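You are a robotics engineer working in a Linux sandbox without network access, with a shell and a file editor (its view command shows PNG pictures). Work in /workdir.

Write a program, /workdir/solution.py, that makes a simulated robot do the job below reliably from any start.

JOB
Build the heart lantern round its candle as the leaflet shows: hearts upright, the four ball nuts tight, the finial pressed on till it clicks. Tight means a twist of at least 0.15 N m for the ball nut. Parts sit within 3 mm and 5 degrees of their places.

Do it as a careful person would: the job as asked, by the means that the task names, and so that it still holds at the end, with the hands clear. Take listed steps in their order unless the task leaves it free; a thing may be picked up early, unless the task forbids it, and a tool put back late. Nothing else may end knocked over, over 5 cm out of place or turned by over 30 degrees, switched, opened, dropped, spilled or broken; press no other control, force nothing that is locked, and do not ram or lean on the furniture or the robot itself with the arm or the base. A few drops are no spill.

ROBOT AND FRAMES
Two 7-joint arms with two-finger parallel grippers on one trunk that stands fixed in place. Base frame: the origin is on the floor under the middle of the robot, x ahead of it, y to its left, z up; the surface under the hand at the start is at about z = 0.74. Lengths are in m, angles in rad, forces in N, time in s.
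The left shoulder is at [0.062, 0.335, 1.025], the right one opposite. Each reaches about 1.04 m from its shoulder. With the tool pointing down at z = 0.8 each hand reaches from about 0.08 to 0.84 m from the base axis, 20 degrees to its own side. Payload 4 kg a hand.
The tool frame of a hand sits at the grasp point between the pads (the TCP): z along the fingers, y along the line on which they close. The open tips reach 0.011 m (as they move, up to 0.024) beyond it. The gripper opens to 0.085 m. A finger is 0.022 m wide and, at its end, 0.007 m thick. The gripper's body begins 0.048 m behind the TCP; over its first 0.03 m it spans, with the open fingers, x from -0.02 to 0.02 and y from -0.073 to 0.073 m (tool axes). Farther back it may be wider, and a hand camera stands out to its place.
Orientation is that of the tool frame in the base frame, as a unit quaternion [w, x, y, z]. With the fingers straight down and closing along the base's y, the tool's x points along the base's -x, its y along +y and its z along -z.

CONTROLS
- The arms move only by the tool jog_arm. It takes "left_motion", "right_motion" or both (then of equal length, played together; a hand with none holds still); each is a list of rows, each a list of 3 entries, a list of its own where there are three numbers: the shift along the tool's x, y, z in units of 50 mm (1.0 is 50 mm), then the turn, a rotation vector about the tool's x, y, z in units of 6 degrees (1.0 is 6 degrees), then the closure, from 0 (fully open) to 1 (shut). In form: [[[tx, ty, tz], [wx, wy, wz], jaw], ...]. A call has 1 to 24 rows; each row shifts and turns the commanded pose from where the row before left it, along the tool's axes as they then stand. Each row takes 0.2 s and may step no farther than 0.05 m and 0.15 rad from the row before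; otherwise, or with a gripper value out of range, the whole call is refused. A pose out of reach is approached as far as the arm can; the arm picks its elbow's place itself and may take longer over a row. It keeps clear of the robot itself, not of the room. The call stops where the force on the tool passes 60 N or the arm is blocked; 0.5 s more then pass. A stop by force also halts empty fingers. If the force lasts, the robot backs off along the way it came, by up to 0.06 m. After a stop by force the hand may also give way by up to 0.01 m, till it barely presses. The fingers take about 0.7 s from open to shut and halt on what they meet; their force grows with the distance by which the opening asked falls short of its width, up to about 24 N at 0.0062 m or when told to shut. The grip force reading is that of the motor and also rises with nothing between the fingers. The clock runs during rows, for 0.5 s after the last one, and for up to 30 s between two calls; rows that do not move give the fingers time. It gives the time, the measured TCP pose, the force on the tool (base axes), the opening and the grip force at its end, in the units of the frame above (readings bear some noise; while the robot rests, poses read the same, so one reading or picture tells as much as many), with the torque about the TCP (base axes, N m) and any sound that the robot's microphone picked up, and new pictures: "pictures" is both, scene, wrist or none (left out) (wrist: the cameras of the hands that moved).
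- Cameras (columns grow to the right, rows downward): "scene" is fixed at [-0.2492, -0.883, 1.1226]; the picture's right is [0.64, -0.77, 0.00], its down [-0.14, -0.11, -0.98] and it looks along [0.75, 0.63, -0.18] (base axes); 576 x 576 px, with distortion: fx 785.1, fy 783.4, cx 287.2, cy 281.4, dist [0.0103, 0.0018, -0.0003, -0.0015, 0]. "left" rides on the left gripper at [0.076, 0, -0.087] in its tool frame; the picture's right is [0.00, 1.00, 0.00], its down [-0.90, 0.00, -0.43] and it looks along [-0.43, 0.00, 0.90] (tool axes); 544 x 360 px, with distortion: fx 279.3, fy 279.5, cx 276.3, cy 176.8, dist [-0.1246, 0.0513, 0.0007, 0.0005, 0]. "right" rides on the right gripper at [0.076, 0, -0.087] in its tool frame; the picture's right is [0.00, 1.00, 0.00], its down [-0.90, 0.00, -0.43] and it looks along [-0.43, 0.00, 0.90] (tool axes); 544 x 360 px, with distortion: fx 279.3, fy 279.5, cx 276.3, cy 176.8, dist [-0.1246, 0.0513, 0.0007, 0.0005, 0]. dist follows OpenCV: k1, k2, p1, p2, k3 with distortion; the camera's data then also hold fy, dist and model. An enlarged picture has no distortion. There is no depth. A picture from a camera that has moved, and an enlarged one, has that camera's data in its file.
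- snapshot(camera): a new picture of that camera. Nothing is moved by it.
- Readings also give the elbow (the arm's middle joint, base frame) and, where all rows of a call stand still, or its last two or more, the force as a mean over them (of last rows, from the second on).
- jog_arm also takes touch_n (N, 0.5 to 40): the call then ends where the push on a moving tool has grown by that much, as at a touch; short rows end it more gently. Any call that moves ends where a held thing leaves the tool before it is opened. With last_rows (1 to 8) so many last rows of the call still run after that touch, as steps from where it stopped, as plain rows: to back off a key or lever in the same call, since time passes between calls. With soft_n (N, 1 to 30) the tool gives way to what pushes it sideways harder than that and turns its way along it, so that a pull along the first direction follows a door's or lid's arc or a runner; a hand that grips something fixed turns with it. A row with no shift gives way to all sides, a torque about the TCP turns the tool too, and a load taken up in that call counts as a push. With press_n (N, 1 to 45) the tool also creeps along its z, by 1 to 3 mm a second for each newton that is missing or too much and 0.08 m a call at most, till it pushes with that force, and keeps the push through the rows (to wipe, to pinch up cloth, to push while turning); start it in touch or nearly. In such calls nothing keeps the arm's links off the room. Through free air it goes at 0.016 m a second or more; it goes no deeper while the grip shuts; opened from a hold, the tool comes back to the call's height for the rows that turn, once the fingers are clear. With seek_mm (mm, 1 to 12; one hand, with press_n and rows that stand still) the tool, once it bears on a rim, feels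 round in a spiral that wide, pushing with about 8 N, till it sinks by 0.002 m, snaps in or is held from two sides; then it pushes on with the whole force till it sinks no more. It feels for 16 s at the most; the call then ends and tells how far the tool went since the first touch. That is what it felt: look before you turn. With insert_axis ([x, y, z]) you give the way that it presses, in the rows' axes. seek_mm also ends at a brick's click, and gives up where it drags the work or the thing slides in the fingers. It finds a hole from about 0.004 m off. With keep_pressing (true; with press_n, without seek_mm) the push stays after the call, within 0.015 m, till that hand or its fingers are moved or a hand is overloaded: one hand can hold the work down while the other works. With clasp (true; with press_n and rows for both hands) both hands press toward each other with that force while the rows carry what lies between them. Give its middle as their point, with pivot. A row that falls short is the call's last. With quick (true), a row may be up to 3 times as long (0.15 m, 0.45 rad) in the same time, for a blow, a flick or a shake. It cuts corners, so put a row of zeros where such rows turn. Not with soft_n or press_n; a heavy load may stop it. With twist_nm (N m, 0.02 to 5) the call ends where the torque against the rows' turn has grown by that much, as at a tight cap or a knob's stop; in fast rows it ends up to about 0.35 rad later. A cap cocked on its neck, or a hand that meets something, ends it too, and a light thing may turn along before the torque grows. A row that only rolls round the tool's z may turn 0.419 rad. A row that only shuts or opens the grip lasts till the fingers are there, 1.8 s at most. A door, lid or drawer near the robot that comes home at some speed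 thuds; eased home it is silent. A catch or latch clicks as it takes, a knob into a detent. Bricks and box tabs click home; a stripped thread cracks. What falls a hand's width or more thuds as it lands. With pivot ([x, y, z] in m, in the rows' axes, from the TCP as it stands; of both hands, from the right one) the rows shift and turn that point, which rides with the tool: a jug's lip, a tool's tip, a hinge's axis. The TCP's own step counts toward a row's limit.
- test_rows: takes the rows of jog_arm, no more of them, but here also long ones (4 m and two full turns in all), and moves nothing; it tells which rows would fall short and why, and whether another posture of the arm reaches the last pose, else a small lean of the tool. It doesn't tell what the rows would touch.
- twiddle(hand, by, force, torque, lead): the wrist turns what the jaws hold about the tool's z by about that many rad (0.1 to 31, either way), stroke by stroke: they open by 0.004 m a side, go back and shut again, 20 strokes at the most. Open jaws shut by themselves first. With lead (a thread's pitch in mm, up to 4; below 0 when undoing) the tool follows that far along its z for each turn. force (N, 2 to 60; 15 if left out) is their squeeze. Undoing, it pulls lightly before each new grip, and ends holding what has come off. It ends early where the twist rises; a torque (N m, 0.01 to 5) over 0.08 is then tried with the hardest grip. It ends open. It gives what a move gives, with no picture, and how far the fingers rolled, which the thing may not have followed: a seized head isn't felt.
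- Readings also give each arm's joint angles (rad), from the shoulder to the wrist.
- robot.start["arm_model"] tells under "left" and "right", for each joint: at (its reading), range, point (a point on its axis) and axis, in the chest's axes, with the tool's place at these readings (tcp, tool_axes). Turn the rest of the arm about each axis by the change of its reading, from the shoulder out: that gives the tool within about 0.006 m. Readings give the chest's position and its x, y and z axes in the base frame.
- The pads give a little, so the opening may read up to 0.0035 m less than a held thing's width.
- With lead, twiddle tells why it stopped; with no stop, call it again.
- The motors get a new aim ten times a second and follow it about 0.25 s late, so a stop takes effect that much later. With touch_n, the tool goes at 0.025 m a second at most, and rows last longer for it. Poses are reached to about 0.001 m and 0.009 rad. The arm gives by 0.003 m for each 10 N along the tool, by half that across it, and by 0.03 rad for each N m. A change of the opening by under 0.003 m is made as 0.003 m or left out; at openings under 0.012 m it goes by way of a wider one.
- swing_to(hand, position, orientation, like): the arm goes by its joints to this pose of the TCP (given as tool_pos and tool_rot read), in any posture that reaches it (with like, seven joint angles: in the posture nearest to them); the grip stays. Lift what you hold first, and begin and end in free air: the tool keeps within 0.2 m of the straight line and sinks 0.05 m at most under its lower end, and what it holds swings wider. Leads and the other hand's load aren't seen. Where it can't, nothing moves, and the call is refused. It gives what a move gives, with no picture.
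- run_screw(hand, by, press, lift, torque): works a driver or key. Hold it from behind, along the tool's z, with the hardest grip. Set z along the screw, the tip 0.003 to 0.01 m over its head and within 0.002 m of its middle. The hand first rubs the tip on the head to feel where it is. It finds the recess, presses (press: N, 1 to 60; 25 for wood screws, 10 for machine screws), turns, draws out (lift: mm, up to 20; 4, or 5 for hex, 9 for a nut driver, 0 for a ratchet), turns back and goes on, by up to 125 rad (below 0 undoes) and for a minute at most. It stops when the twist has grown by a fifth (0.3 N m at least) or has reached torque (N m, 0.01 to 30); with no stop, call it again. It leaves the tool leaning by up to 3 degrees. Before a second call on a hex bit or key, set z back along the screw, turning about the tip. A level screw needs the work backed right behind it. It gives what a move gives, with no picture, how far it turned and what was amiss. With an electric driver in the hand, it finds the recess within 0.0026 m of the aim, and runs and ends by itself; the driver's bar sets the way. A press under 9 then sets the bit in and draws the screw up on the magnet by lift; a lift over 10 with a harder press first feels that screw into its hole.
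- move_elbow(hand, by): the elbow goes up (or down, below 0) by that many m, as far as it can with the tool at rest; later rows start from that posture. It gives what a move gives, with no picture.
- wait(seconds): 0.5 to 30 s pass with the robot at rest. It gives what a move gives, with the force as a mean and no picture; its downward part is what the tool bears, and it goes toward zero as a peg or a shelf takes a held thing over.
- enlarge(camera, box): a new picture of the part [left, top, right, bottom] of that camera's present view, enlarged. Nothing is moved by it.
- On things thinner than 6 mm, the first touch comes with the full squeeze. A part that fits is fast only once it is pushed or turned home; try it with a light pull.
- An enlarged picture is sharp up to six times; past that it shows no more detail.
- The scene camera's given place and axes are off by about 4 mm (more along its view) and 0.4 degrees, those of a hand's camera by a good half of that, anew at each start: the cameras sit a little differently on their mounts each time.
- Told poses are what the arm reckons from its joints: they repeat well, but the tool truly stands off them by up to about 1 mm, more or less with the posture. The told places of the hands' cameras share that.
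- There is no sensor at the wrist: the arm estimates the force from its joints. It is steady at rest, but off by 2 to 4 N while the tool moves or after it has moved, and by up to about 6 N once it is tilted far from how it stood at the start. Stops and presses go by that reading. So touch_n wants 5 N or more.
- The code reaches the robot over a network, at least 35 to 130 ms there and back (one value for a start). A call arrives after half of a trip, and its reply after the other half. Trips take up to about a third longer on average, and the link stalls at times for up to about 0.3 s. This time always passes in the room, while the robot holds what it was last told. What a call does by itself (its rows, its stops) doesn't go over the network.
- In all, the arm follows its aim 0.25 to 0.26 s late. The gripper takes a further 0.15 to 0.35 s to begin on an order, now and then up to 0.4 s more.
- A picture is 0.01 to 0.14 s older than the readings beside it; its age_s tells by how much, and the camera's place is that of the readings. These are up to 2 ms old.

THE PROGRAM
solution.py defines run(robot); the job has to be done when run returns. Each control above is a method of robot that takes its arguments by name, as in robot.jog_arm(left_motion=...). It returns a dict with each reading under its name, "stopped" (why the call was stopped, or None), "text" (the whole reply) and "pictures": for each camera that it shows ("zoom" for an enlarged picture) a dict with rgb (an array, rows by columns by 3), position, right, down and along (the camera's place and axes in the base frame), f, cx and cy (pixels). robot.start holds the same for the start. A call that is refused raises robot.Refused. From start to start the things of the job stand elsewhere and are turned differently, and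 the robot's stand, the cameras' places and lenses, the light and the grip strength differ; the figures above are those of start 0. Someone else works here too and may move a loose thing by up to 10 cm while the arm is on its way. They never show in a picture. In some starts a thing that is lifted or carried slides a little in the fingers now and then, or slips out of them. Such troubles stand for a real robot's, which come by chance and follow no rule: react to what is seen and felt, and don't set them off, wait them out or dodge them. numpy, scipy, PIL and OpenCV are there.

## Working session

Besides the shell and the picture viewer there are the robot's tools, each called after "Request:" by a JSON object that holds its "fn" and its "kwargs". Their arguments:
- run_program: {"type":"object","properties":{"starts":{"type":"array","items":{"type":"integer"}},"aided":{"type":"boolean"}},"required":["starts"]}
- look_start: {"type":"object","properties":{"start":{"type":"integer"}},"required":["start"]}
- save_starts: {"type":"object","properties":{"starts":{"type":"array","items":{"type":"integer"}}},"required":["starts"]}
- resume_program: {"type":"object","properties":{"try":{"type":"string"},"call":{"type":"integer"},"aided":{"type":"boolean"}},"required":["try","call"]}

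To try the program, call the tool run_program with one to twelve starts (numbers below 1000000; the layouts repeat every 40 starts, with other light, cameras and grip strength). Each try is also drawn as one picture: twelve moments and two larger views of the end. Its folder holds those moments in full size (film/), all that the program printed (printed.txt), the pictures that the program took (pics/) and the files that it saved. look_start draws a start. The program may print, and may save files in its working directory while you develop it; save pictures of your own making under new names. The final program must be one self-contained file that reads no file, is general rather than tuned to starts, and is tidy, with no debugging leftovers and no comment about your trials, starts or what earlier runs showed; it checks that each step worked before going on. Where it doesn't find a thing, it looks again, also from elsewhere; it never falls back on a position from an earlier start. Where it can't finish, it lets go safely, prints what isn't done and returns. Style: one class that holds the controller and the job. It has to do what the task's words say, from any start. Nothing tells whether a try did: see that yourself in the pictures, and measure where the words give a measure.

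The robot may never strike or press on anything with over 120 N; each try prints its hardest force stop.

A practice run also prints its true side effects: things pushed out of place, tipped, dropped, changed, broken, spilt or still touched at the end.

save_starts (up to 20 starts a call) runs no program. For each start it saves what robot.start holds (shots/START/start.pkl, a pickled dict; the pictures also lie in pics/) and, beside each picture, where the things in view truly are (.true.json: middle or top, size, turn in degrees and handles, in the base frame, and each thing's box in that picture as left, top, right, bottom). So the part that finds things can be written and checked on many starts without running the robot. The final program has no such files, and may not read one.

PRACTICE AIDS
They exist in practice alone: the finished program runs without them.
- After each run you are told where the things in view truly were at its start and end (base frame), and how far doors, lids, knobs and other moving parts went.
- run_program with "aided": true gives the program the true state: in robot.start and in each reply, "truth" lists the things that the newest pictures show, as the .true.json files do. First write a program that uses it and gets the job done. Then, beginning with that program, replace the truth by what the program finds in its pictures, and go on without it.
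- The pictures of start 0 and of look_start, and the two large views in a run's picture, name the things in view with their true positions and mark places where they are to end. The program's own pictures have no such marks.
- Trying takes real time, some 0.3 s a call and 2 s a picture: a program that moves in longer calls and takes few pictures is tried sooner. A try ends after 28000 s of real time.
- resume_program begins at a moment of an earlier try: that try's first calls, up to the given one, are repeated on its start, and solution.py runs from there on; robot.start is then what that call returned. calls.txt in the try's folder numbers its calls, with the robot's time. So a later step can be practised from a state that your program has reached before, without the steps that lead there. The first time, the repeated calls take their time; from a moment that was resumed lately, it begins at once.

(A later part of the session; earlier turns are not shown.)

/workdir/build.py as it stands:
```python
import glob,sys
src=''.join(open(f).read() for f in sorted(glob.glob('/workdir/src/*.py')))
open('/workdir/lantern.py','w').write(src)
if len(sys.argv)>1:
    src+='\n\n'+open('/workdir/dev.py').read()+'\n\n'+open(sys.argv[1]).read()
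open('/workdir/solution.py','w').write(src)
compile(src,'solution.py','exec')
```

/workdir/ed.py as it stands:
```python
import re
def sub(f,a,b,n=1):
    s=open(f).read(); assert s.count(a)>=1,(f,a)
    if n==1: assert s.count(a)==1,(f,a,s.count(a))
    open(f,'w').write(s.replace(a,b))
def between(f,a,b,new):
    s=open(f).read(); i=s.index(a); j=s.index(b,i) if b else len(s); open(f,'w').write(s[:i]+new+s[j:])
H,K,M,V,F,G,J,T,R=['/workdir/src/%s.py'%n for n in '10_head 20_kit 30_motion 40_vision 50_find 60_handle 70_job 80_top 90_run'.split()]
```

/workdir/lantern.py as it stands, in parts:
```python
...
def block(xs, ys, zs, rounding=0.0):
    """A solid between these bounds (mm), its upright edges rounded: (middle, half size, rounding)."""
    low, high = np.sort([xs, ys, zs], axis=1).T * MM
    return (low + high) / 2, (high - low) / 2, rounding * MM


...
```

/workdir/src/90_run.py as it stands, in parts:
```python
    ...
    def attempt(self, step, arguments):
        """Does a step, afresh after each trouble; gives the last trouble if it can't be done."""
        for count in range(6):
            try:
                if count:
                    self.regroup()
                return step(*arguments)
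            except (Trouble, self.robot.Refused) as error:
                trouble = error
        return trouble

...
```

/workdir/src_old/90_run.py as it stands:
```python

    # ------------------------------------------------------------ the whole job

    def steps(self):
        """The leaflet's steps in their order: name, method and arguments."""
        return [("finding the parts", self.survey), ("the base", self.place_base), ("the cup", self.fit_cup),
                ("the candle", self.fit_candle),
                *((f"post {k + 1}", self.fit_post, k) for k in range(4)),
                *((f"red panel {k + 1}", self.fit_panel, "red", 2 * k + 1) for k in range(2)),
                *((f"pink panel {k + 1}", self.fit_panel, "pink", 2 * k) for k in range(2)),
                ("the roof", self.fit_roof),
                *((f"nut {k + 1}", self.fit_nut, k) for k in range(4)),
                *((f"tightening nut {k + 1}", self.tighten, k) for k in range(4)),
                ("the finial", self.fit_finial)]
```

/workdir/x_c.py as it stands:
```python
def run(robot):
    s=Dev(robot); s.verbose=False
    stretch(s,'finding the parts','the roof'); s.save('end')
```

Request:
{"fn": "resume_program", "kwargs": {"try": "025_start6", "call": 138}}

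```text
start 6: the program ran to its end; ended at 288 s after 59 calls; force stops 0; side effects: none; picture: runs/027_start6/film.png
truly, at the start (base frame, m): lantern base middle [0.51, 0.057, 0.749], turned 44.0 degrees; corner post middle [0.645, 0.437, 0.821], turned -90.0 degrees; red heart panel middle [0.662, -0.22, 0.807], turned -80.0 degrees; corner post middle [0.645, 0.379, 0.821], turned -90.0 degrees; pink heart panel middle [0.684, -0.346, 0.807], turned -80.0 degrees; corner post middle [0.645, 0.321, 0.821], turned -90.0 degrees; red heart panel middle [0.63, -0.356, 0.807], turned -80.0 degrees; corner post middle [0.645, 0.263, 0.821], turned -90.0 degrees; pink heart panel middle [0.608, -0.23, 0.807], turned -80.0 degrees; gold candle cup middle [0.55, 0.35, 0.769], turned -90.0 degrees; battery pillar candle middle [0.55, 0.43, 0.799], turned -90.0 degrees; lantern roof middle [0.489, -0.315, 0.787], turned -80.0 degrees; ball nut middle [0.383, 0.436, 0.751], turned -144.0 degrees; ball nut middle [0.639, 0.487, 0.751], turned 93.0 degrees; ball nut middle [0.37, 0.164, 0.751], turned 129.0 degrees; ball nut middle [0.494, 0.399, 0.766], turned 67.0 degrees
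truly, at the end (base frame, m): lantern base middle [0.491, 0.01, 0.749], turned 90.0 degrees; corner post middle [0.645, 0.437, 0.821], turned -90.0 degrees; red heart panel middle [0.662, -0.22, 0.807], turned -80.0 degrees; corner post middle [0.546, 0.065, 0.824], turned 0.0 degrees; pink heart panel middle [0.684, -0.346, 0.807], turned -80.0 degrees; corner post middle [0.545, -0.045, 0.824], turned -90.0 degrees; red heart panel middle [0.63, -0.356, 0.807], turned -80.0 degrees; corner post middle [0.436, -0.045, 0.824], turned -180.0 degrees; pink heart panel middle [0.608, -0.23, 0.807], turned -80.0 degrees; gold candle cup middle [0.492, 0.01, 0.759], turned 180.0 degrees; battery pillar candle middle [0.492, 0.01, 0.793], turned -150.0 degrees; lantern roof middle [0.489, -0.315, 0.787], turned -80.0 degrees; ball nut middle [0.383, 0.436, 0.751], turned -144.0 degrees; ball nut middle [0.639, 0.487, 0.751], turned 93.0 degrees; ball nut middle [0.37, 0.164, 0.751], turned 129.0 degrees; ball nut middle [0.494, 0.399, 0.766], turned 67.0 degrees
  locate post 0.82 (573.8,151.0,740.0) y158.3 t0.0
  locate post 0.86 (572.8,150.0,740.0) y156.3 t0.0
  fit19 confirm #156 (572.7,150.2,740.7) y156.3 t0.0 d [-0.1  0.2  0.7] q0.94
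  RECOVERED post #139-156 (558.8,106.0,869.9) y168.3 t0.0 -> (572.7,150.2,740.7) y156.3 t0.0
  fit20 spot #159 (572.5,150.7,740.7) y156.6 t0.0 d [-0.2 -0.   0. ] q0.82
  #164 t249 l  (572.8,151.6,1010.6) y-23.5 t0.2 F [1.0, -0.9, 3.2] Mz 0.03 w0.0 q0.3,0.2  STOP 5: the held thing left the tool 
  TROUBLE #164 the post slipped from the fingers | carry>settle>travel>follow>check_hold
  locate post 0.87 (572.5,150.0,740.0) y156.8 t0.0
  locate post 0.82 (573.5,150.0,742.0) y156.8 t0.0
  fit21 confirm #181 (573.2,149.6,741.2) y157.0 t0.0 d [-0.3 -0.4 -0.8] q0.94
  RECOVERED post #165-181 (572.5,150.0,870.1) y156.8 t0.2 -> (573.2,149.6,741.2) y157.0 t0.0
  fit22 spot #184 (572.9,149.8,741.2) y156.6 t0.0 d [ 0.2 -0.3  0. ] q0.82
  fit23 spot #192 (490.6,9.3,740.0) y-0.0 t0.0 d [-0.1 -0.2  0. ] q0.99
  fit24 inspect #193 (546.0,64.4,769.2) y-180.0 t0.5 d [ 0.   0.  -1.1] q0.87
  #195 t285 l  (545.8,64.5,887.5) y0.0 t0.3 F [-2.6, 0.8, 9.4] Mz 0.18 w18.0 q0.5,-0.3 {'touch_n': 15}  
== CKPT a call 197 t 288.2 real 188
```

```bash
cd /workdir && sed -i 's/for count in range(6):/for count in range(8):/' src/90_run.py
python3 build.py x_c.py
```

```text
(no output)
```

Request:
{"fn": "run_program", "kwargs": {"starts": [0,5,8,10,11,12,13,14,15,16,17,18]}}

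```text
start 0: the program ran to its end; ended at 1002 s after 743 calls; force stops 0; side effects: lantern panel is still touched; picture: runs/028_start0/film.png
truly, at the start (base frame, m): lantern base middle [0.653, -0.019, 0.749], turned 92.0 degrees; corner post middle [0.776, 0.36, 0.821], turned -103.0 degrees; red heart panel middle [0.773, -0.226, 0.807], turned -86.0 degrees; corner post middle [0.763, 0.303, 0.821], turned -103.0 degrees; pink heart panel middle [0.781, -0.354, 0.807], turned -86.0 degrees; corner post middle [0.749, 0.247, 0.821], turned -103.0 degrees; red heart panel middle [0.726, -0.357, 0.807], turned -86.0 degrees; corner post middle [0.736, 0.19, 0.821], turned -103.0 degrees; pink heart panel middle [0.718, -0.229, 0.807], turned -86.0 degrees; gold candle cup middle [0.663, 0.296, 0.769], turned -103.0 degrees; battery pillar candle middle [0.733, 0.108, 0.784], turned 85.0 degrees; lantern roof middle [0.59, -0.301, 0.787], turned -86.0 degrees; ball nut middle [0.668, 0.399, 0.766], turned 154.0 degrees; ball nut middle [0.533, 0.002, 0.751], turned 50.0 degrees; ball nut middle [0.654, 0.163, 0.751], turned 180.0 degrees; ball nut middle [0.8, 0.398, 0.751], turned -169.0 degrees
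truly, at the end (base frame, m): lantern base middle [0.617, -0.011, 0.749], turned 136.0 degrees; corner post middle [0.539, -0.013, 0.824], turned 136.0 degrees; red heart panel middle [0.477, -0.056, 0.742], turned -154.0 degrees; corner post middle [0.615, 0.067, 0.824], turned 46.0 degrees; pink heart panel middle [0.45, -0.385, 1.028], turned 180.0 degrees; corner post middle [0.695, -0.009, 0.824], turned -43.0 degrees; red heart panel middle [0.656, 0.029, 0.822], turned 137.0 degrees; corner post middle [0.558, -0.214, 0.785], turned -86.0 degrees; pink heart panel middle [0.518, -0.072, 0.754], turned 55.0 degrees; gold candle cup middle [0.62, -0.01, 0.773], turned -128.0 degrees; battery pillar candle middle [0.594, 0.014, 0.779], turned -154.0 degrees; lantern roof middle [0.594, -0.301, 0.787], turned -86.0 degrees; ball nut middle [0.668, 0.399, 0.766], turned 154.0 degrees; ball nut middle [0.575, 0.359, 0.766], turned 80.0 degrees; ball nut middle [0.654, 0.163, 0.751], turned 180.0 degrees; ball nut middle [0.8, 0.398, 0.751], turned -169.0 degrees
  fit40 spot #267 (520.1,2.4,740.0) y-4.1 t0.0 d [2.1 1.1 0. ] q0.09
  TROUBLE #267 the base isn't where it was | attempt>fit_panel>fit_part>insert>spot
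  TROUBLE #336 the base wasn't found again | attempt>regroup>regroup>recover>recover
  TROUBLE #403 the base wasn't found again | attempt>regroup>regroup>recover>recover
  TROUBLE #471 the base wasn't found again | attempt>regroup>regroup>recover>recover
  TROUBLE #538 the base wasn't found again | attempt>regroup>regroup>recover>recover
  TROUBLE #606 the base wasn't found again | attempt>regroup>regroup>recover>recover
  TROUBLE #672 the base wasn't found again | attempt>regroup>regroup>recover>recover
  TROUBLE #740 the base wasn't found again | attempt>regroup>regroup>recover>recover
GAVE UP in pink panel 2
== CKPT trouble call 743 t 1000.4 real 2717
== CKPT end call 743 t 1000.4 real 2717

start 5: the program ran to its end; ended at 442 s after 270 calls; force stops 0; side effects: none; picture: runs/028_start5/film.png
truly, at the start (base frame, m): lantern base middle [0.589, -0.041, 0.749], turned -41.0 degrees; corner post middle [0.724, 0.391, 0.821], turned -91.0 degrees; red heart panel middle [0.745, -0.283, 0.807], turned -89.0 degrees; corner post middle [0.723, 0.333, 0.821], turned -91.0 degrees; pink heart panel middle [0.746, -0.411, 0.807], turned -89.0 degrees; corner post middle [0.722, 0.275, 0.821], turned -91.0 degrees; red heart panel middle [0.691, -0.412, 0.807], turned -89.0 degrees; corner post middle [0.72, 0.217, 0.821], turned -91.0 degrees; pink heart panel middle [0.69, -0.284, 0.807], turned -89.0 degrees; gold candle cup middle [0.627, 0.306, 0.769], turned -91.0 degrees; battery pillar candle middle [0.672, 0.122, 0.784], turned 83.0 degrees; lantern roof middle [0.558, -0.349, 0.787], turned -89.0 degrees; ball nut middle [0.65, 0.465, 0.751], turned 167.0 degrees; ball nut middle [0.42, 0.196, 0.751], turned 146.0 degrees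; ball nut middle [0.424, 0.442, 0.751], turned 173.0 degrees; ball nut middle [0.424, 0.334, 0.751], turned 13.0 degrees
truly, at the end (base frame, m): lantern base middle [0.49, 0.001, 0.749], turned 0.0 degrees; corner post middle [0.435, 0.056, 0.824], turned 90.0 degrees; red heart panel middle [0.436, 0.001, 0.822], turned -90.0 degrees; corner post middle [0.545, 0.057, 0.825], turned 1.0 degrees; pink heart panel middle [0.49, 0.056, 0.822], turned -180.0 degrees; corner post middle [0.546, -0.053, 0.824], turned -90.0 degrees; red heart panel middle [0.545, 0.002, 0.822], turned 90.0 degrees; corner post middle [0.436, -0.054, 0.825], turned -178.0 degrees; pink heart panel middle [0.491, -0.053, 0.822], turned 0.0 degrees; gold candle cup middle [0.49, 0.001, 0.759], turned -91.0 degrees; battery pillar candle middle [0.49, 0.001, 0.793], turned 53.0 degrees; lantern roof middle [0.489, 0.002, 0.905], turned -90.0 degrees; ball nut middle [0.65, 0.465, 0.751], turned 167.0 degrees; ball nut middle [0.42, 0.196, 0.751], turned 146.0 degrees; ball nut middle [0.424, 0.442, 0.751], turned 173.0 degrees; ball nut middle [0.424, 0.334, 0.751], turned 13.0 degrees
== CKPT end call 270 t 441.8 real 1078

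start 8: the program ran to its end; ended at 868 s after 681 calls; force stops 0; side effects: none; picture: runs/028_start8/film.png
truly, at the start (base frame, m): lantern base middle [0.502, -0.105, 0.749], turned -175.0 degrees; corner post middle [0.645, 0.337, 0.821], turned -90.0 degrees; red heart panel middle [0.693, -0.312, 0.807], turned -89.0 degrees; corner post middle [0.645, 0.279, 0.821], turned -90.0 degrees; pink heart panel middle [0.695, -0.44, 0.807], turned -89.0 degrees; corner post middle [0.645, 0.221, 0.821], turned -90.0 degrees; red heart panel middle [0.64, -0.44, 0.807], turned -89.0 degrees; corner post middle [0.645, 0.163, 0.821], turned -90.0 degrees; pink heart panel middle [0.638, -0.312, 0.807], turned -89.0 degrees; gold candle cup middle [0.55, 0.25, 0.769], turned -90.0 degrees; battery pillar candle middle [0.55, 0.33, 0.799], turned -90.0 degrees; lantern roof middle [0.507, -0.378, 0.787], turned -89.0 degrees; ball nut middle [0.503, 0.105, 0.751], turned -136.0 degrees; ball nut middle [0.487, 0.299, 0.766], turned -108.0 degrees; ball nut middle [0.6, 0.092, 0.751], turned -140.0 degrees; ball nut middle [0.402, 0.415, 0.751], turned 16.0 degrees
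truly, at the end (base frame, m): lantern base middle [0.49, -0.01, 0.749], turned 180.0 degrees; corner post middle [0.645, 0.337, 0.821], turned -90.0 degrees; red heart panel middle [0.693, -0.312, 0.807], turned -89.0 degrees; corner post middle [0.645, 0.279, 0.821], turned -90.0 degrees; pink heart panel middle [0.695, -0.44, 0.807], turned -89.0 degrees; corner post middle [0.642, 0.02, 0.749], turned -159.0 degrees; red heart panel middle [0.64, -0.44, 0.807], turned -89.0 degrees; corner post middle [0.435, -0.065, 0.824], turned -180.0 degrees; pink heart panel middle [0.638, -0.312, 0.807], turned -89.0 degrees; gold candle cup middle [0.491, -0.011, 0.759], turned -90.0 degrees; battery pillar candle middle [0.491, -0.011, 0.793], turned -120.0 degrees; lantern roof middle [0.507, -0.378, 0.787], turned -89.0 degrees; ball nut middle [0.606, 0.43, 0.751], turned -45.0 degrees; ball nut middle [0.487, 0.299, 0.766], turned -108.0 degrees; ball nut middle [0.506, 0.431, 0.751], turned -140.0 degrees; ball nut middle [0.402, 0.415, 0.751], turned 16.0 degrees
  #168 t273 l  (596.3,83.7,1008.9) y-90.1 t0.2 F [0.7, 0.2, -0.1] Mz 0.16 w0.0 q-0.2,1.1  STOP 4: the held thing left the tool {'heard': 'thud, thud'}
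  TROUBLE #168 the post slipped from the fingers | carry>settle>travel>follow>check_hold
  fit21 confirm #184 (564.5,10.2,751.8) y179.2 t0.0 d [-0.2  0.3 -0.2] q0.22
  TROUBLE #241 the post wasn't found again | attempt>regroup>regroup>recover>recover
  fit22 confirm #257 (487.9,9.8,758.3) y179.5 t0.0 d [-0.7 -0.2  0.3] q0.24
  TROUBLE #314 the post wasn't found again | attempt>regroup>regroup>recover>recover
  fit23 confirm #330 (564.6,11.3,753.4) y179.7 t0.0 d [-0.   0.3 -0.6] q0.20
  TROUBLE #387 the post wasn't found again | attempt>regroup>regroup>recover>recover
  fit24 confirm #403 (564.8,11.5,752.6) y179.6 t0.0 d [ 0.1  0.5 -1.4] q0.21
  TROUBLE #459 the post wasn't found again | attempt>regroup>regroup>recover>recover
  fit25 confirm #475 (564.7,11.5,752.5) y179.3 t0.0 d [-0.   0.5 -1.5] q0.21
  TROUBLE #532 the post wasn't found again | attempt>regroup>regroup>recover>recover
  fit26 confirm #548 (564.8,11.0,753.7) y179.2 t0.0 d [ 0.1 -0.  -0.3] q0.23
  TROUBLE #605 the post wasn't found again | attempt>regroup>regroup>recover>recover
  fit27 confirm #621 (564.7,10.5,754.8) y179.6 t0.0 d [ 0.   0.5 -1.2] q0.21
  TROUBLE #678 the post wasn't found again | attempt>regroup>regroup>recover>recover
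GAVE UP in post 2
== CKPT trouble call 681 t 866.9 real 1956
== CKPT end call 681 t 866.9 real 1956

start 10: the program ran to its end; ended at 420 s after 263 calls; force stops 0; side effects: none; picture: runs/028_start10/film.png
truly, at the start (base frame, m): lantern base middle [0.67, -0.092, 0.749], turned 94.0 degrees; corner post middle [0.717, 0.357, 0.821], turned -94.0 degrees; red heart panel middle [0.784, -0.323, 0.807], turned -90.0 degrees; corner post middle [0.713, 0.299, 0.821], turned -94.0 degrees; pink heart panel middle [0.783, -0.451, 0.807], turned -90.0 degrees; corner post middle [0.709, 0.241, 0.821], turned -94.0 degrees; red heart panel middle [0.728, -0.45, 0.807], turned -90.0 degrees; corner post middle [0.704, 0.183, 0.821], turned -94.0 degrees; pink heart panel middle [0.729, -0.322, 0.807], turned -90.0 degrees; gold candle cup middle [0.616, 0.277, 0.769], turned -94.0 degrees; battery pillar candle middle [0.622, 0.357, 0.799], turned -94.0 degrees; lantern roof middle [0.596, -0.386, 0.787], turned -90.0 degrees; ball nut middle [0.512, 0.03, 0.751], turned 121.0 degrees; ball nut middle [0.746, 0.112, 0.751], turned -149.0 degrees; ball nut middle [0.806, 0.354, 0.751], turned -107.0 degrees; ball nut middle [0.505, 0.429, 0.751], turned 88.0 degrees
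truly, at the end (base frame, m): lantern base middle [0.529, 0.001, 0.749], turned 90.0 degrees; corner post middle [0.474, 0.056, 0.824], turned 90.0 degrees; red heart panel middle [0.474, 0.002, 0.822], turned -91.0 degrees; corner post middle [0.585, 0.055, 0.824], turned 0.0 degrees; pink heart panel middle [0.786, -0.453, 0.807], turned -91.0 degrees; corner post middle [0.584, -0.055, 0.824], turned -90.0 degrees; red heart panel middle [0.585, -0.001, 0.822], turned 90.0 degrees; corner post middle [0.473, -0.054, 0.824], turned 180.0 degrees; pink heart panel middle [0.528, -0.055, 0.822], turned -1.0 degrees; gold candle cup middle [0.529, 0.0, 0.759], turned -95.0 degrees; battery pillar candle middle [0.529, 0.001, 0.793], turned -125.0 degrees; lantern roof middle [0.6, -0.386, 0.787], turned -91.0 degrees; ball nut middle [0.528, 0.328, 0.766], turned 150.0 degrees; ball nut middle [0.746, 0.112, 0.751], turned -149.0 degrees; ball nut middle [0.806, 0.354, 0.751], turned -107.0 degrees; ball nut middle [0.505, 0.429, 0.751], turned 88.0 degrees
  TROUBLE #253 there is no room or reach to take the pink panel | attempt>fit_panel>fit_part>take>grasp
  TROUBLE #254 there is no room or reach to take the pink panel | attempt>fit_panel>fit_part>take>grasp
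  TROUBLE #255 there is no room or reach to take the pink panel | attempt>fit_panel>fit_part>take>grasp
  TROUBLE #256 there is no room or reach to take the pink panel | attempt>fit_panel>fit_part>take>grasp
  TROUBLE #257 there is no room or reach to take the pink panel | attempt>fit_panel>fit_part>take>grasp
  TROUBLE #258 there is no room or reach to take the pink panel | attempt>fit_panel>fit_part>take>grasp
  TROUBLE #259 there is no room or reach to take the pink panel | attempt>fit_panel>fit_part>take>grasp
  TROUBLE #260 there is no room or reach to take the pink panel | attempt>fit_panel>fit_part>take>grasp
GAVE UP in pink panel 2
== CKPT trouble call 263 t 419.1 real 1009
== CKPT end call 263 t 419.1 real 1009

start 11: the program ran to its end; ended at 453 s after 284 calls; force stops 0; side effects: none; picture: runs/028_start11/film.png
truly, at the start (base frame, m): lantern base middle [0.57, -0.121, 0.749], turned -77.0 degrees; corner post middle [0.712, 0.335, 0.821], turned -85.0 degrees; red heart panel middle [0.77, -0.296, 0.807], turned -83.0 degrees; corner post middle [0.717, 0.277, 0.821], turned -85.0 degrees; pink heart panel middle [0.785, -0.423, 0.807], turned -83.0 degrees; corner post middle [0.722, 0.219, 0.821], turned -85.0 degrees; red heart panel middle [0.731, -0.43, 0.807], turned -83.0 degrees; corner post middle [0.727, 0.162, 0.821], turned -85.0 degrees; pink heart panel middle [0.715, -0.303, 0.807], turned -83.0 degrees; gold candle cup middle [0.625, 0.24, 0.769], turned -85.0 degrees; battery pillar candle middle [0.618, 0.32, 0.799], turned -85.0 degrees; lantern roof middle [0.592, -0.383, 0.787], turned -83.0 degrees; ball nut middle [0.642, 0.415, 0.751], turned -20.0 degrees; ball nut middle [0.809, 0.191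, 0.751], turned -96.0 degrees; ball nut middle [0.668, 0.388, 0.75], turned -137.0 degrees; ball nut middle [0.499, 0.051, 0.751], turned 155.0 degrees
truly, at the end (base frame, m): lantern base middle [0.529, 0.0, 0.749], turned -90.0 degrees; corner post middle [0.474, 0.055, 0.824], turned 90.0 degrees; red heart panel middle [0.475, 0.0, 0.822], turned 91.0 degrees; corner post middle [0.584, 0.055, 0.825], turned 0.0 degrees; pink heart panel middle [0.528, 0.055, 0.822], turned -180.0 degrees; corner post middle [0.585, -0.055, 0.824], turned -90.0 degrees; red heart panel middle [0.584, 0.0, 0.822], turned 90.0 degrees; corner post middle [0.475, -0.056, 0.825], turned -179.0 degrees; pink heart panel middle [0.53, -0.055, 0.822], turned 0.0 degrees; gold candle cup middle [0.529, -0.001, 0.759], turned -86.0 degrees; battery pillar candle middle [0.529, 0.0, 0.793], turned -115.0 degrees; lantern roof middle [0.529, -0.001, 0.905], turned -90.0 degrees; ball nut middle [0.642, 0.415, 0.751], turned -20.0 degrees; ball nut middle [0.809, 0.191, 0.751], turned -96.0 degrees; ball nut middle [0.668, 0.388, 0.75], turned -137.0 degrees; ball nut middle [0.528, 0.279, 0.766], turned -174.0 degrees
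== CKPT end call 284 t 453.3 real 1145

start 12: the program ran to its end; ended at 449 s after 288 calls; force stops 0; side effects: none; picture: runs/028_start12/film.png
truly, at the start (base frame, m): lantern base middle [0.588, -0.039, 0.749], turned -47.0 degrees; corner post middle [0.645, 0.394, 0.821], turned -86.0 degrees; red heart panel middle [0.658, -0.242, 0.807], turned -83.0 degrees; corner post middle [0.649, 0.336, 0.821], turned -86.0 degrees; pink heart panel middle [0.674, -0.369, 0.807], turned -83.0 degrees; corner post middle [0.652, 0.278, 0.821], turned -86.0 degrees; red heart panel middle [0.62, -0.376, 0.807], turned -83.0 degrees; corner post middle [0.656, 0.221, 0.821], turned -86.0 degrees; pink heart panel middle [0.603, -0.249, 0.807], turned -83.0 degrees; gold candle cup middle [0.556, 0.301, 0.769], turned -86.0 degrees; battery pillar candle middle [0.551, 0.381, 0.799], turned -86.0 degrees; lantern roof middle [0.48, -0.329, 0.787], turned -83.0 degrees; ball nut middle [0.563, 0.46, 0.751], turned -168.0 degrees; ball nut middle [0.455, 0.264, 0.766], turned -134.0 degrees; ball nut middle [0.695, 0.437, 0.751], turned 164.0 degrees; ball nut middle [0.47, 0.126, 0.751], turned 104.0 degrees
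truly, at the end (base frame, m): lantern base middle [0.491, -0.01, 0.749], turned -89.0 degrees; corner post middle [0.435, 0.044, 0.824], turned 90.0 degrees; red heart panel middle [0.435, -0.011, 0.822], turned -90.0 degrees; corner post middle [0.546, 0.045, 0.825], turned 1.0 degrees; pink heart panel middle [0.491, 0.045, 0.822], turned -179.0 degrees; corner post middle [0.547, -0.065, 0.824], turned -91.0 degrees; red heart panel middle [0.546, -0.009, 0.822], turned 90.0 degrees; corner post middle [0.436, -0.066, 0.825], turned -179.0 degrees; pink heart panel middle [0.491, -0.065, 0.822], turned 0.0 degrees; gold candle cup middle [0.491, -0.01, 0.759], turned -87.0 degrees; battery pillar candle middle [0.491, -0.01, 0.793], turned -116.0 degrees; lantern roof middle [0.491, -0.01, 0.905], turned -89.0 degrees; ball nut middle [0.563, 0.46, 0.751], turned -168.0 degrees; ball nut middle [0.455, 0.264, 0.766], turned -134.0 degrees; ball nut middle [0.695, 0.437, 0.751], turned 164.0 degrees; ball nut middle [0.407, 0.135, 0.751], turned 104.0 degrees
  fit5 spot #55 (472.5,125.5,749.0) y0.0 t0.0 d [0. 0. 0.] q0.00
  TROUBLE #55 the nut isn't where it was | put_aside>shift>take>grasp>spot
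  RECOVERED nut #56-71 (472.0,125.0,749.0) y0.0 t0.0 -> (406.8,136.9,749.8) y0.0 t0.0
== CKPT end call 288 t 449.1 real 1079

start 13: the program ran to its end; ended at 139 s after 90 calls; force stops 0; side effects: none; picture: runs/028_start13/film.png
truly, at the start (base frame, m): lantern base middle [0.695, -0.097, 0.749], turned 11.0 degrees; corner post middle [0.745, 0.337, 0.821], turned -90.0 degrees; red heart panel middle [0.758, -0.307, 0.807], turned -84.0 degrees; corner post middle [0.745, 0.279, 0.821], turned -90.0 degrees; pink heart panel middle [0.772, -0.434, 0.807], turned -84.0 degrees; corner post middle [0.745, 0.221, 0.821], turned -90.0 degrees; red heart panel middle [0.717, -0.44, 0.807], turned -84.0 degrees; corner post middle [0.745, 0.163, 0.821], turned -90.0 degrees; pink heart panel middle [0.703, -0.313, 0.807], turned -84.0 degrees; gold candle cup middle [0.65, 0.25, 0.769], turned -90.0 degrees; battery pillar candle middle [0.65, 0.33, 0.799], turned -90.0 degrees; lantern roof middle [0.579, -0.391, 0.787], turned -84.0 degrees; ball nut middle [0.707, 0.227, 0.766], turned -153.0 degrees; ball nut middle [0.681, 0.404, 0.751], turned 176.0 degrees; ball nut middle [0.528, -0.12, 0.751], turned -147.0 degrees; ball nut middle [0.807, 0.161, 0.751], turned -117.0 degrees
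truly, at the end (base frame, m): lantern base middle [0.695, -0.097, 0.749], turned 11.0 degrees; corner post middle [0.745, 0.337, 0.821], turned -90.0 degrees; red heart panel middle [0.758, -0.307, 0.807], turned -84.0 degrees; corner post middle [0.745, 0.279, 0.821], turned -90.0 degrees; pink heart panel middle [0.772, -0.434, 0.807], turned -84.0 degrees; corner post middle [0.745, 0.221, 0.821], turned -90.0 degrees; red heart panel middle [0.717, -0.44, 0.807], turned -84.0 degrees; corner post middle [0.745, 0.163, 0.821], turned -90.0 degrees; pink heart panel middle [0.703, -0.313, 0.807], turned -84.0 degrees; gold candle cup middle [0.65, 0.25, 0.769], turned -90.0 degrees; battery pillar candle middle [0.65, 0.33, 0.799], turned -90.0 degrees; lantern roof middle [0.579, -0.391, 0.787], turned -84.0 degrees; ball nut middle [0.707, 0.227, 0.766], turned -153.0 degrees; ball nut middle [0.681, 0.404, 0.751], turned 176.0 degrees; ball nut middle [0.528, -0.12, 0.751], turned -147.0 degrees; ball nut middle [0.807, 0.161, 0.751], turned -117.0 degrees
  fit6 spot #65 (661.3,89.0,747.0) y82.9 t87.7 d [-0.2 -2.2  0. ] q0.10
  TROUBLE #65 the finial isn't where it was | put_aside>shift>take>grasp>spot
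  RECOVERED finial #66-81 (664.1,93.8,747.0) y104.4 t87.7 -> (627.8,101.8,747.2) y114.1 t87.7
  TROUBLE #81 there is no room or reach to take the finial | place_base>put_aside>shift>take>grasp
  TROUBLE #82 there is no room or reach to take the finial | place_base>put_aside>shift>take>grasp
  TROUBLE #83 there is no room or reach to take the finial | place_base>put_aside>shift>take>grasp
  TROUBLE #84 there is no room or reach to take the finial | place_base>put_aside>shift>take>grasp
  TROUBLE #85 there is no room or reach to take the finial | place_base>put_aside>shift>take>grasp
  TROUBLE #86 there is no room or reach to take the finial | place_base>put_aside>shift>take>grasp
  TROUBLE #87 there is no room or reach to take the finial | place_base>put_aside>shift>take>grasp
GAVE UP in the base
== CKPT trouble call 90 t 134.7 real 247
== CKPT end call 90 t 134.7 real 247

start 14: the program ran to its end; ended at 443 s after 269 calls; force stops 0; side effects: none; picture: runs/028_start14/film.png
truly, at the start (base frame, m): lantern base middle [0.698, 0.018, 0.749], turned -109.0 degrees; corner post middle [0.745, 0.437, 0.821], turned -90.0 degrees; red heart panel middle [0.746, -0.165, 0.807], turned -79.0 degrees; corner post middle [0.745, 0.379, 0.821], turned -90.0 degrees; pink heart panel middle [0.77, -0.291, 0.807], turned -79.0 degrees; corner post middle [0.745, 0.321, 0.821], turned -90.0 degrees; red heart panel middle [0.716, -0.301, 0.807], turned -79.0 degrees; corner post middle [0.745, 0.263, 0.821], turned -90.0 degrees; pink heart panel middle [0.692, -0.176, 0.807], turned -79.0 degrees; gold candle cup middle [0.65, 0.35, 0.769], turned -90.0 degrees; battery pillar candle middle [0.65, 0.43, 0.799], turned -90.0 degrees; lantern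 roof middle [0.575, -0.264, 0.787], turned -79.0 degrees; ball nut middle [0.664, 0.163, 0.751], turned -175.0 degrees; ball nut middle [0.542, 0.501, 0.751], turned 155.0 degrees; ball nut middle [0.481, 0.465, 0.751], turned 79.0 degrees; ball nut middle [0.46, 0.139, 0.751], turned 165.0 degrees
truly, at the end (base frame, m): lantern base middle [0.526, 0.0, 0.749], turned -90.0 degrees; corner post middle [0.471, 0.055, 0.824], turned 89.0 degrees; red heart panel middle [0.471, 0.0, 0.822], turned -90.0 degrees; corner post middle [0.581, 0.055, 0.824], turned 0.0 degrees; pink heart panel middle [0.526, 0.055, 0.822], turned -180.0 degrees; corner post middle [0.581, -0.055, 0.824], turned -90.0 degrees; red heart panel middle [0.581, 0.001, 0.822], turned 90.0 degrees; corner post middle [0.471, -0.055, 0.824], turned 179.0 degrees; pink heart panel middle [0.526, -0.055, 0.822], turned 0.0 degrees; gold candle cup middle [0.526, 0.0, 0.759], turned -180.0 degrees; battery pillar candle middle [0.526, 0.0, 0.793], turned -120.0 degrees; lantern roof middle [0.526, 0.0, 0.905], turned -90.0 degrees; ball nut middle [0.664, 0.163, 0.751], turned -175.0 degrees; ball nut middle [0.542, 0.501, 0.751], turned 155.0 degrees; ball nut middle [0.481, 0.465, 0.751], turned 79.0 degrees; ball nut middle [0.556, 0.291, 0.766], turned -165.0 degrees
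== CKPT end call 269 t 442.5 real 1092

start 15: the program ran to its end; ended at 1024 s after 746 calls; force stops 0; side effects: none; picture: runs/028_start15/film.png
truly, at the start (base frame, m): lantern base middle [0.568, -0.031, 0.749], turned -11.0 degrees; corner post middle [0.731, 0.362, 0.821], turned -93.0 degrees; red heart panel middle [0.715, -0.252, 0.807], turned -84.0 degrees; corner post middle [0.727, 0.304, 0.821], turned -93.0 degrees; pink heart panel middle [0.729, -0.379, 0.807], turned -84.0 degrees; corner post middle [0.724, 0.246, 0.821], turned -93.0 degrees; red heart panel middle [0.674, -0.385, 0.807], turned -84.0 degrees; corner post middle [0.72, 0.188, 0.821], turned -93.0 degrees; pink heart panel middle [0.66, -0.258, 0.807], turned -84.0 degrees; gold candle cup middle [0.631, 0.281, 0.769], turned -93.0 degrees; battery pillar candle middle [0.635, 0.361, 0.799], turned -93.0 degrees; lantern roof middle [0.536, -0.336, 0.787], turned -84.0 degrees; ball nut middle [0.688, 0.434, 0.751], turned -110.0 degrees; ball nut middle [0.41, 0.363, 0.751], turned -154.0 degrees; ball nut middle [0.687, 0.341, 0.766], turned -154.0 degrees; ball nut middle [0.477, 0.096, 0.751], turned 168.0 degrees
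truly, at the end (base frame, m): lantern base middle [0.492, -0.005, 0.749], turned 1.0 degrees; corner post middle [0.436, 0.049, 0.824], turned 91.0 degrees; red heart panel middle [0.436, -0.005, 0.822], turned -89.0 degrees; corner post middle [0.55, 0.052, 0.825], turned 1.0 degrees; pink heart panel middle [0.729, -0.379, 0.807], turned -84.0 degrees; corner post middle [0.783, 0.174, 0.749], turned -38.0 degrees; red heart panel middle [0.554, -0.003, 0.822], turned 94.0 degrees; corner post middle [0.437, -0.061, 0.824], turned -179.0 degrees; pink heart panel middle [0.547, -0.07, 0.818], turned -9.0 degrees; gold candle cup middle [0.491, -0.006, 0.759], turned -91.0 degrees; battery pillar candle middle [0.491, -0.007, 0.793], turned -109.0 degrees; lantern roof middle [0.536, -0.336, 0.787], turned -84.0 degrees; ball nut middle [0.688, 0.434, 0.751], turned -110.0 degrees; ball nut middle [0.41, 0.363, 0.751], turned -154.0 degrees; ball nut middle [0.687, 0.342, 0.766], turned -154.0 degrees; ball nut middle [0.531, 0.269, 0.766], turned -169.0 degrees
  #224 t371 r  (513.1,-82.4,1048.1) y-9.4 t0.3 F [0.4, 0.9, -0.6] Mz -0.11 w0.0 q0.2,-0.6  STOP 11: the held thing left the tool {'heard': 'thud'}
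  TROUBLE #224 the pink panel slipped from the fingers | carry>settle>travel>follow>check_hold
  fit33 confirm #240 (517.0,-55.9,736.3) y17.2 t0.0 d [0.4 0.1 1.3] q0.18
  TROUBLE #295 the pink panel wasn't found again | attempt>regroup>regroup>recover>recover
  fit34 confirm #313 (516.9,-56.4,739.4) y17.6 t0.0 d [ 0.3 -0.4  2.4] q0.16
  TROUBLE #368 the pink panel wasn't found again | attempt>regroup>regroup>recover>recover
  fit35 confirm #387 (517.2,-56.0,738.7) y18.1 t0.0 d [ 0.6 -0.1 -0.3] q0.15
  TROUBLE #443 the pink panel wasn't found again | attempt>regroup>regroup>recover>recover
  fit36 confirm #463 (517.1,-55.8,737.6) y17.1 t0.0 d [0.5 0.2 0.6] q0.15
  TROUBLE #518 the pink panel wasn't found again | attempt>regroup>regroup>recover>recover
  fit37 confirm #538 (511.4,-63.0,754.3) y15.0 t0.0 d [-0.3  1.  -0.7] q0.18
  TROUBLE #594 the pink panel wasn't found again | attempt>regroup>regroup>recover>recover
  fit38 confirm #613 (515.9,-56.4,738.2) y16.6 t0.0 d [-0.8 -0.5 -0.8] q0.14
  TROUBLE #669 the pink panel wasn't found again | attempt>regroup>regroup>recover>recover
  fit39 confirm #688 (508.8,-62.7,749.4) y18.2 t0.0 d [ 1.1 -1.8  2.4] q0.15
  TROUBLE #743 the pink panel wasn't found again | attempt>regroup>regroup>recover>recover
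GAVE UP in pink panel 1
== CKPT trouble call 746 t 1022.4 real 2319
== CKPT end call 746 t 1022.4 real 2319

start 16: the program ran to its end; ended at 301 s after 193 calls; force stops 0; side effects: none; picture: runs/028_start16/film.png
truly, at the start (base frame, m): lantern base middle [0.673, 0.062, 0.749], turned -93.0 degrees; corner post middle [0.745, 0.487, 0.821], turned -90.0 degrees; red heart panel middle [0.77, -0.114, 0.807], turned -85.0 degrees; corner post middle [0.745, 0.429, 0.821], turned -90.0 degrees; pink heart panel middle [0.781, -0.241, 0.807], turned -85.0 degrees; corner post middle [0.745, 0.371, 0.821], turned -90.0 degrees; red heart panel middle [0.726, -0.246, 0.807], turned -85.0 degrees; corner post middle [0.745, 0.313, 0.821], turned -90.0 degrees; pink heart panel middle [0.715, -0.118, 0.807], turned -85.0 degrees; gold candle cup middle [0.65, 0.4, 0.769], turned -90.0 degrees; battery pillar candle middle [0.827, 0.471, 0.784], turned 3.0 degrees; lantern roof middle [0.589, -0.194, 0.787], turned -85.0 degrees; ball nut middle [0.471, 0.447, 0.751], turned -5.0 degrees; ball nut middle [0.599, 0.308, 0.766], turned -80.0 degrees; ball nut middle [0.691, 0.286, 0.766], turned 36.0 degrees; ball nut middle [0.751, 0.568, 0.751], turned 136.0 degrees
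truly, at the end (base frame, m): lantern base middle [0.528, 0.027, 0.749], turned -89.0 degrees; corner post middle [0.473, 0.081, 0.824], turned 90.0 degrees; red heart panel middle [0.77, -0.114, 0.807], turned -85.0 degrees; corner post middle [0.583, 0.083, 0.824], turned 0.0 degrees; pink heart panel middle [0.781, -0.241, 0.807], turned -85.0 degrees; corner post middle [0.584, -0.027, 0.824], turned -90.0 degrees; red heart panel middle [0.584, 0.029, 0.822], turned -90.0 degrees; corner post middle [0.474, -0.028, 0.824], turned 178.0 degrees; pink heart panel middle [0.715, -0.118, 0.807], turned -85.0 degrees; gold candle cup middle [0.529, 0.027, 0.759], turned -179.0 degrees; battery pillar candle middle [0.529, 0.027, 0.793], turned -55.0 degrees; lantern roof middle [0.589, -0.194, 0.787], turned -85.0 degrees; ball nut middle [0.471, 0.447, 0.751], turned -5.0 degrees; ball nut middle [0.599, 0.308, 0.766], turned -80.0 degrees; heart finial middle [0.544, 0.199, 0.747], turned 150.0 degrees; panel board middle [0.651, -0.189, 0.755], turned -85.0 degrees
  TROUBLE #183 there is no room or reach to take the red panel | attempt>fit_panel>fit_part>take>grasp
  TROUBLE #184 there is no room or reach to take the red panel | attempt>fit_panel>fit_part>take>grasp
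  TROUBLE #185 there is no room or reach to take the red panel | attempt>fit_panel>fit_part>take>grasp
  TROUBLE #186 there is no room or reach to take the red panel | attempt>fit_panel>fit_part>take>grasp
  TROUBLE #187 there is no room or reach to take the red panel | attempt>fit_panel>fit_part>take>grasp
  TROUBLE #188 there is no room or reach to take the red panel | attempt>fit_panel>fit_part>take>grasp
  TROUBLE #189 there is no room or reach to take the red panel | attempt>fit_panel>fit_part>take>grasp
  TROUBLE #190 there is no room or reach to take the red panel | attempt>fit_panel>fit_part>take>grasp
GAVE UP in red panel 2
== CKPT trouble call 193 t 299.3 real 721
== CKPT end call 193 t 299.3 real 721

start 17: the program ran to its end; ended at 468 s after 283 calls; force stops 0; side effects: none; picture: runs/028_start17/film.png
truly, at the start (base frame, m): lantern base middle [0.653, -0.038, 0.749], turned 54.0 degrees; corner post middle [0.695, 0.337, 0.821], turned -90.0 degrees; red heart panel middle [0.714, -0.288, 0.807], turned -86.0 degrees; corner post middle [0.695, 0.279, 0.821], turned -90.0 degrees; pink heart panel middle [0.723, -0.415, 0.807], turned -86.0 degrees; corner post middle [0.695, 0.221, 0.821], turned -90.0 degrees; red heart panel middle [0.668, -0.419, 0.807], turned -86.0 degrees; corner post middle [0.695, 0.163, 0.821], turned -90.0 degrees; pink heart panel middle [0.66, -0.291, 0.807], turned -86.0 degrees; gold candle cup middle [0.6, 0.25, 0.769], turned -90.0 degrees; battery pillar candle middle [0.6, 0.33, 0.799], turned -90.0 degrees; lantern roof middle [0.532, -0.363, 0.787], turned -86.0 degrees; ball nut middle [0.515, 0.07, 0.751], turned -155.0 degrees; ball nut middle [0.75, 0.388, 0.751], turned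 -41.0 degrees; ball nut middle [0.468, 0.246, 0.766], turned 2.0 degrees; ball nut middle [0.467, 0.394, 0.751], turned -148.0 degrees
truly, at the end (base frame, m): lantern base middle [0.492, -0.001, 0.749], turned 90.0 degrees; corner post middle [0.438, 0.054, 0.824], turned 89.0 degrees; red heart panel middle [0.438, 0.0, 0.822], turned -90.0 degrees; corner post middle [0.548, 0.054, 0.824], turned 0.0 degrees; pink heart panel middle [0.493, 0.054, 0.822], turned 180.0 degrees; corner post middle [0.547, -0.056, 0.824], turned -90.0 degrees; red heart panel middle [0.548, -0.001, 0.822], turned 90.0 degrees; corner post middle [0.437, -0.055, 0.824], turned 179.0 degrees; pink heart panel middle [0.493, -0.056, 0.822], turned -1.0 degrees; gold candle cup middle [0.493, -0.001, 0.759], turned -90.0 degrees; battery pillar candle middle [0.493, -0.001, 0.793], turned -120.0 degrees; lantern roof middle [0.492, 0.0, 0.905], turned -90.0 degrees; ball nut middle [0.528, 0.189, 0.766], turned -155.0 degrees; ball nut middle [0.75, 0.388, 0.751], turned -41.0 degrees; ball nut middle [0.468, 0.246, 0.766], turned 2.0 degrees; ball nut middle [0.467, 0.394, 0.751], turned -148.0 degrees
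== CKPT end call 283 t 467.6 real 1158

start 18: the program ran to its end; ended at 900 s after 682 calls; force stops 0; side effects: none; picture: runs/028_start18/film.png
truly, at the start (base frame, m): lantern base middle [0.576, -0.009, 0.749], turned 96.0 degrees; corner post middle [0.617, 0.493, 0.821], turned -84.0 degrees; red heart panel middle [0.682, -0.228, 0.807], turned -97.0 degrees; corner post middle [0.623, 0.436, 0.821], turned -84.0 degrees; pink heart panel middle [0.667, -0.355, 0.807], turned -97.0 degrees; corner post middle [0.629, 0.378, 0.821], turned -84.0 degrees; red heart panel middle [0.612, -0.348, 0.807], turned -97.0 degrees; corner post middle [0.635, 0.32, 0.821], turned -84.0 degrees; pink heart panel middle [0.628, -0.221, 0.807], turned -97.0 degrees; gold candle cup middle [0.531, 0.397, 0.769], turned -84.0 degrees; battery pillar candle middle [0.401, 0.171, 0.784], turned 29.0 degrees; lantern roof middle [0.489, -0.269, 0.787], turned -97.0 degrees; ball nut middle [0.37, 0.417, 0.751], turned 128.0 degrees; ball nut middle [0.469, 0.458, 0.766], turned 168.0 degrees; ball nut middle [0.536, 0.177, 0.751], turned -47.0 degrees; ball nut middle [0.479, 0.344, 0.766], turned 177.0 degrees
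truly, at the end (base frame, m): lantern base middle [0.514, -0.019, 0.749], turned 75.0 degrees; corner post middle [0.475, 0.049, 0.824], turned 75.0 degrees; red heart panel middle [0.602, -0.351, 0.825], turned -23.0 degrees; corner post middle [0.584, 0.019, 0.825], turned -14.0 degrees; pink heart panel middle [0.669, -0.355, 0.807], turned -97.0 degrees; corner post middle [0.557, -0.095, 0.827], turned -106.0 degrees; red heart panel middle [0.567, 0.065, 0.804], turned 54.0 degrees; corner post middle [0.446, -0.057, 0.824], turned 164.0 degrees; pink heart panel middle [0.628, -0.221, 0.807], turned -97.0 degrees; gold candle cup middle [0.514, -0.02, 0.759], turned 173.0 degrees; battery pillar candle middle [0.514, -0.02, 0.793], turned 16.0 degrees; lantern roof middle [0.489, -0.269, 0.787], turned -97.0 degrees; ball nut middle [0.37, 0.417, 0.751], turned 128.0 degrees; ball nut middle [0.469, 0.458, 0.766], turned 168.0 degrees; ball nut middle [0.536, 0.177, 0.751], turned -47.0 degrees; ball nut middle [0.479, 0.344, 0.766], turned 177.0 degrees
  #154 t241 l  (616.7,492.3,990.2) y-84.1 t0.2 F [-0.9, -0.1, 0.5] Mz 0.11 w0.0 q-0.4,1.6  STOP 4: the held thing left the tool 
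  TROUBLE #154 the post slipped from the fingers | carry>settle>travel>follow>check_hold
  RECOVERED post #155-170 (617.2,492.4,850.0) y95.3 t0.2 -> (617.4,492.1,742.7) y87.9 t0.0
  fit32 spot #218 (505.7,-8.2,740.0) y2.4 t0.0 d [-0.   0.3  0. ] q0.05
  TROUBLE #218 the base isn't where it was | attempt>fit_panel>fit_part>insert>spot
  #239 t367 r  (449.7,-385.2,1110.3) y-0.2 t0.4 F [-1.5, 1.5, -0.3] Mz -0.08 w0.0 q0.4,0.2  STOP 8: the held thing left the tool {'heard': 'thud'}
  TROUBLE #239 the red panel slipped from the fingers | use>park>travel>follow>check_hold
  fit33 confirm #255 (477.4,-292.7,783.1) y173.4 t0.0 d [0.7 0.7 1.1] q0.21
  TROUBLE #309 the red panel wasn't found again | attempt>regroup>regroup>recover>recover
  fit34 confirm #327 (478.1,-314.7,732.7) y173.4 t0.0 d [0.4 0.7 1.7] q0.28
  TROUBLE #382 the red panel wasn't found again | attempt>regroup>regroup>recover>recover
  fit35 confirm #400 (475.7,-271.5,775.3) y174.4 t0.0 d [-0.   0.9 -0.7] q0.07
  TROUBLE #455 the red panel wasn't found again | attempt>regroup>regroup>recover>recover
  fit36 confirm #474 (474.6,-357.2,736.7) y173.4 t0.0 d [-0.1 -0.8 -0.3] q0.39
  TROUBLE #529 the red panel wasn't found again | attempt>regroup>regroup>recover>recover
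  fit37 confirm #548 (478.0,-314.9,732.4) y173.4 t0.0 d [0.3 0.5 1.4] q0.26
  TROUBLE #604 the red panel wasn't found again | attempt>regroup>regroup>recover>recover
  fit38 confirm #624 (475.5,-275.0,776.0) y173.2 t0.0 d [-0.2 -0.6 -0. ] q0.12
  TROUBLE #679 the red panel wasn't found again | attempt>regroup>regroup>recover>recover
GAVE UP in red panel 2
== CKPT trouble call 682 t 898.7 real 2042
== CKPT end call 682 t 898.7 real 2042
```

```bash
cd /workdir && grep -v "locate" runs/028_start0/log.txt | awk '/CKPT red_panel_2/{f=1} f{print} /TROUBLE/{if(f)exit}' | cut -c1-190
```

```text
== CKPT red_panel_2 call 236 t 380.2 real 901
  #237 t381 r  (470.9,0.1,940.2) y90.0 t0.2 F [-2.0, -3.2, -2.0] Mz -0.06 w22.1 q-0.2,0.8   
  #238 t387 r  (717.5,-231.2,940.1) y-86.7 t0.3 F [-0.3, -0.9, -1.7] Mz -0.14 w22.1 q0.5,-1.5   
  #239 t388 r  (717.3,-230.9,940.7) y-86.5 t0.3 F [0.0, -1.1, -1.9] Mz -0.12 w22.1 q0.5,-1.5   
  #240 t389 r  (717.6,-231.2,918.1) y-86.5 t0.1 F [-1.6, -1.4, -1.5] Mz 0.03 w22.1 q0.5,-1.5   
  fit36 spot #241 (718.8,-229.8,743.0) y-86.8 t0.0 d [-0.  -0.4  0. ] q0.94
  #242 t390 r  (719.0,-229.0,899.0) y-87.0 t0.4 F [-0.8, -1.3, -1.6] Mz -0.05 w22.1 q0.5,-1.5   
  #243 t392 r  (718.7,-229.4,857.0) y-87.0 t0.4 F [1.1, -2.9, -1.2] Mz -0.02 w22.1 q0.5,-1.5 {'touch_n': 8.0}  
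  #244 t394 r  (718.7,-229.4,856.9) y-86.9 t0.4 F [0.7, -3.0, -1.1] Mz 0.02 w4.1 q0.5,-1.5   
  #245 t396 r  (718.7,-230.0,887.3) y-87.0 t0.4 F [-0.8, 0.1, -2.5] Mz -0.07 w4.1 q0.5,-1.5   
  #246 t398 r  (718.1,-228.9,1046.0) y-86.9 t5.1 F [-1.3, -1.9, -1.7] Mz 0.18 w4.1 q0.5,-1.6   
  #247 t401 r  (525.3,-54.1,1045.9) y-0.2 t0.4 F [-0.6, -2.5, -2.1] Mz -0.15 w4.1 q0.3,-0.4   
  #248 t403 r  (525.5,-53.7,1026.8) y-0.3 t0.4 F [0.2, -2.0, -3.3] Mz -0.18 w4.1 q0.3,-0.4   
  fit37 spot #249 (525.2,0.0,740.0) y-0.0 t0.0 d [-0.4  0.3  0. ] q1.00
  fit38 inspect #250 (525.6,-53.5,913.7) y-0.5 t0.2 d [-0.3  0.1 -0.3] q0.95
  #251 t405 r  (526.0,-55.4,1018.8) y-0.3 t0.4 F [-1.0, -0.6, -0.8] Mz -0.06 w4.1 q0.3,-0.4   
  #252 t410 r  (526.8,-56.0,899.6) y-0.3 t0.4 F [-0.2, -2.8, -1.5] Mz 0.01 w4.1 q0.3,-0.4 {'touch_n': 10}  
  #253 t412 r  (526.4,-56.5,866.1) y-0.5 t0.3 F [-1.8, -3.7, 2.9] Mz -0.14 w4.1 q0.2,-0.4 {'touch_n': 10}  
  #254 t414 r  (526.1,-56.7,865.8) y-0.5 t0.3 F [0.4, -1.7, -0.9] Mz -0.12 w22.1 q0.2,-0.4   
  #255 t415 r  (526.7,-56.0,914.9) y-0.3 t0.5 F [-0.1, -0.7, -2.0] Mz 0.03 w22.1 q0.3,-0.4   
== CKPT pink_panel_1 call 255 t 415.4 real 998
  #256 t416 r  (526.7,-55.5,936.9) y-0.3 t0.5 F [0.0, -0.7, -2.9] Mz -0.07 w22.1 q0.3,-0.4   
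  #257 t420 r  (783.4,-354.9,937.7) y93.3 t5.9 F [-2.0, -3.2, -2.2] Mz -0.09 w22.1 q-0.1,1.7   
  #258 t421 r  (783.1,-354.9,917.4) y93.2 t5.2 F [-1.4, -3.2, -1.3] Mz 0.08 w22.1 q-0.1,1.6   
  fit39 spot #259 (781.1,-354.3,743.0) y-86.8 t0.0 d [ 0.8 -0.1  0. ] q0.74
  #260 t423 r  (781.2,-354.2,899.8) y93.3 t3.9 F [-1.6, -1.7, -0.6] Mz -0.05 w22.1 q-0.1,1.7   
  #261 t425 r  (781.1,-353.8,858.3) y93.3 t3.7 F [-0.9, -1.0, -0.6] Mz -0.04 w22.1 q-0.1,1.6 {'touch_n': 8.0}  
  #262 t426 r  (778.9,-353.7,858.5) y93.4 t3.1 F [-2.9, -0.9, -1.5] Mz -0.02 w4.1 q-0.1,1.6   
  #263 t428 r  (781.2,-354.4,889.0) y93.3 t3.9 F [-0.5, -1.7, -1.4] Mz -0.01 w4.1 q-0.1,1.6   
  #264 t430 r  (780.9,-353.9,1050.4) y93.2 t13.8 F [-1.3, -2.8, -1.9] Mz 0.1 w4.1 q-0.1,1.6   
  #265 t434 r  (524.6,56.8,1050.3) y0.2 t0.2 F [-2.1, -0.4, -2.7] Mz -0.16 w4.1 q0.2,-0.6   
  #266 t435 r  (524.6,56.4,1031.0) y0.3 t0.1 F [-1.0, 0.1, -1.1] Mz 0.06 w4.1 q0.2,-0.6   
  fit40 spot #267 (520.1,2.4,740.0) y-4.1 t0.0 d [2.1 1.1 0. ] q0.09
  TROUBLE #267 the base isn't where it was | attempt>fit_panel>fit_part>insert>spot
```

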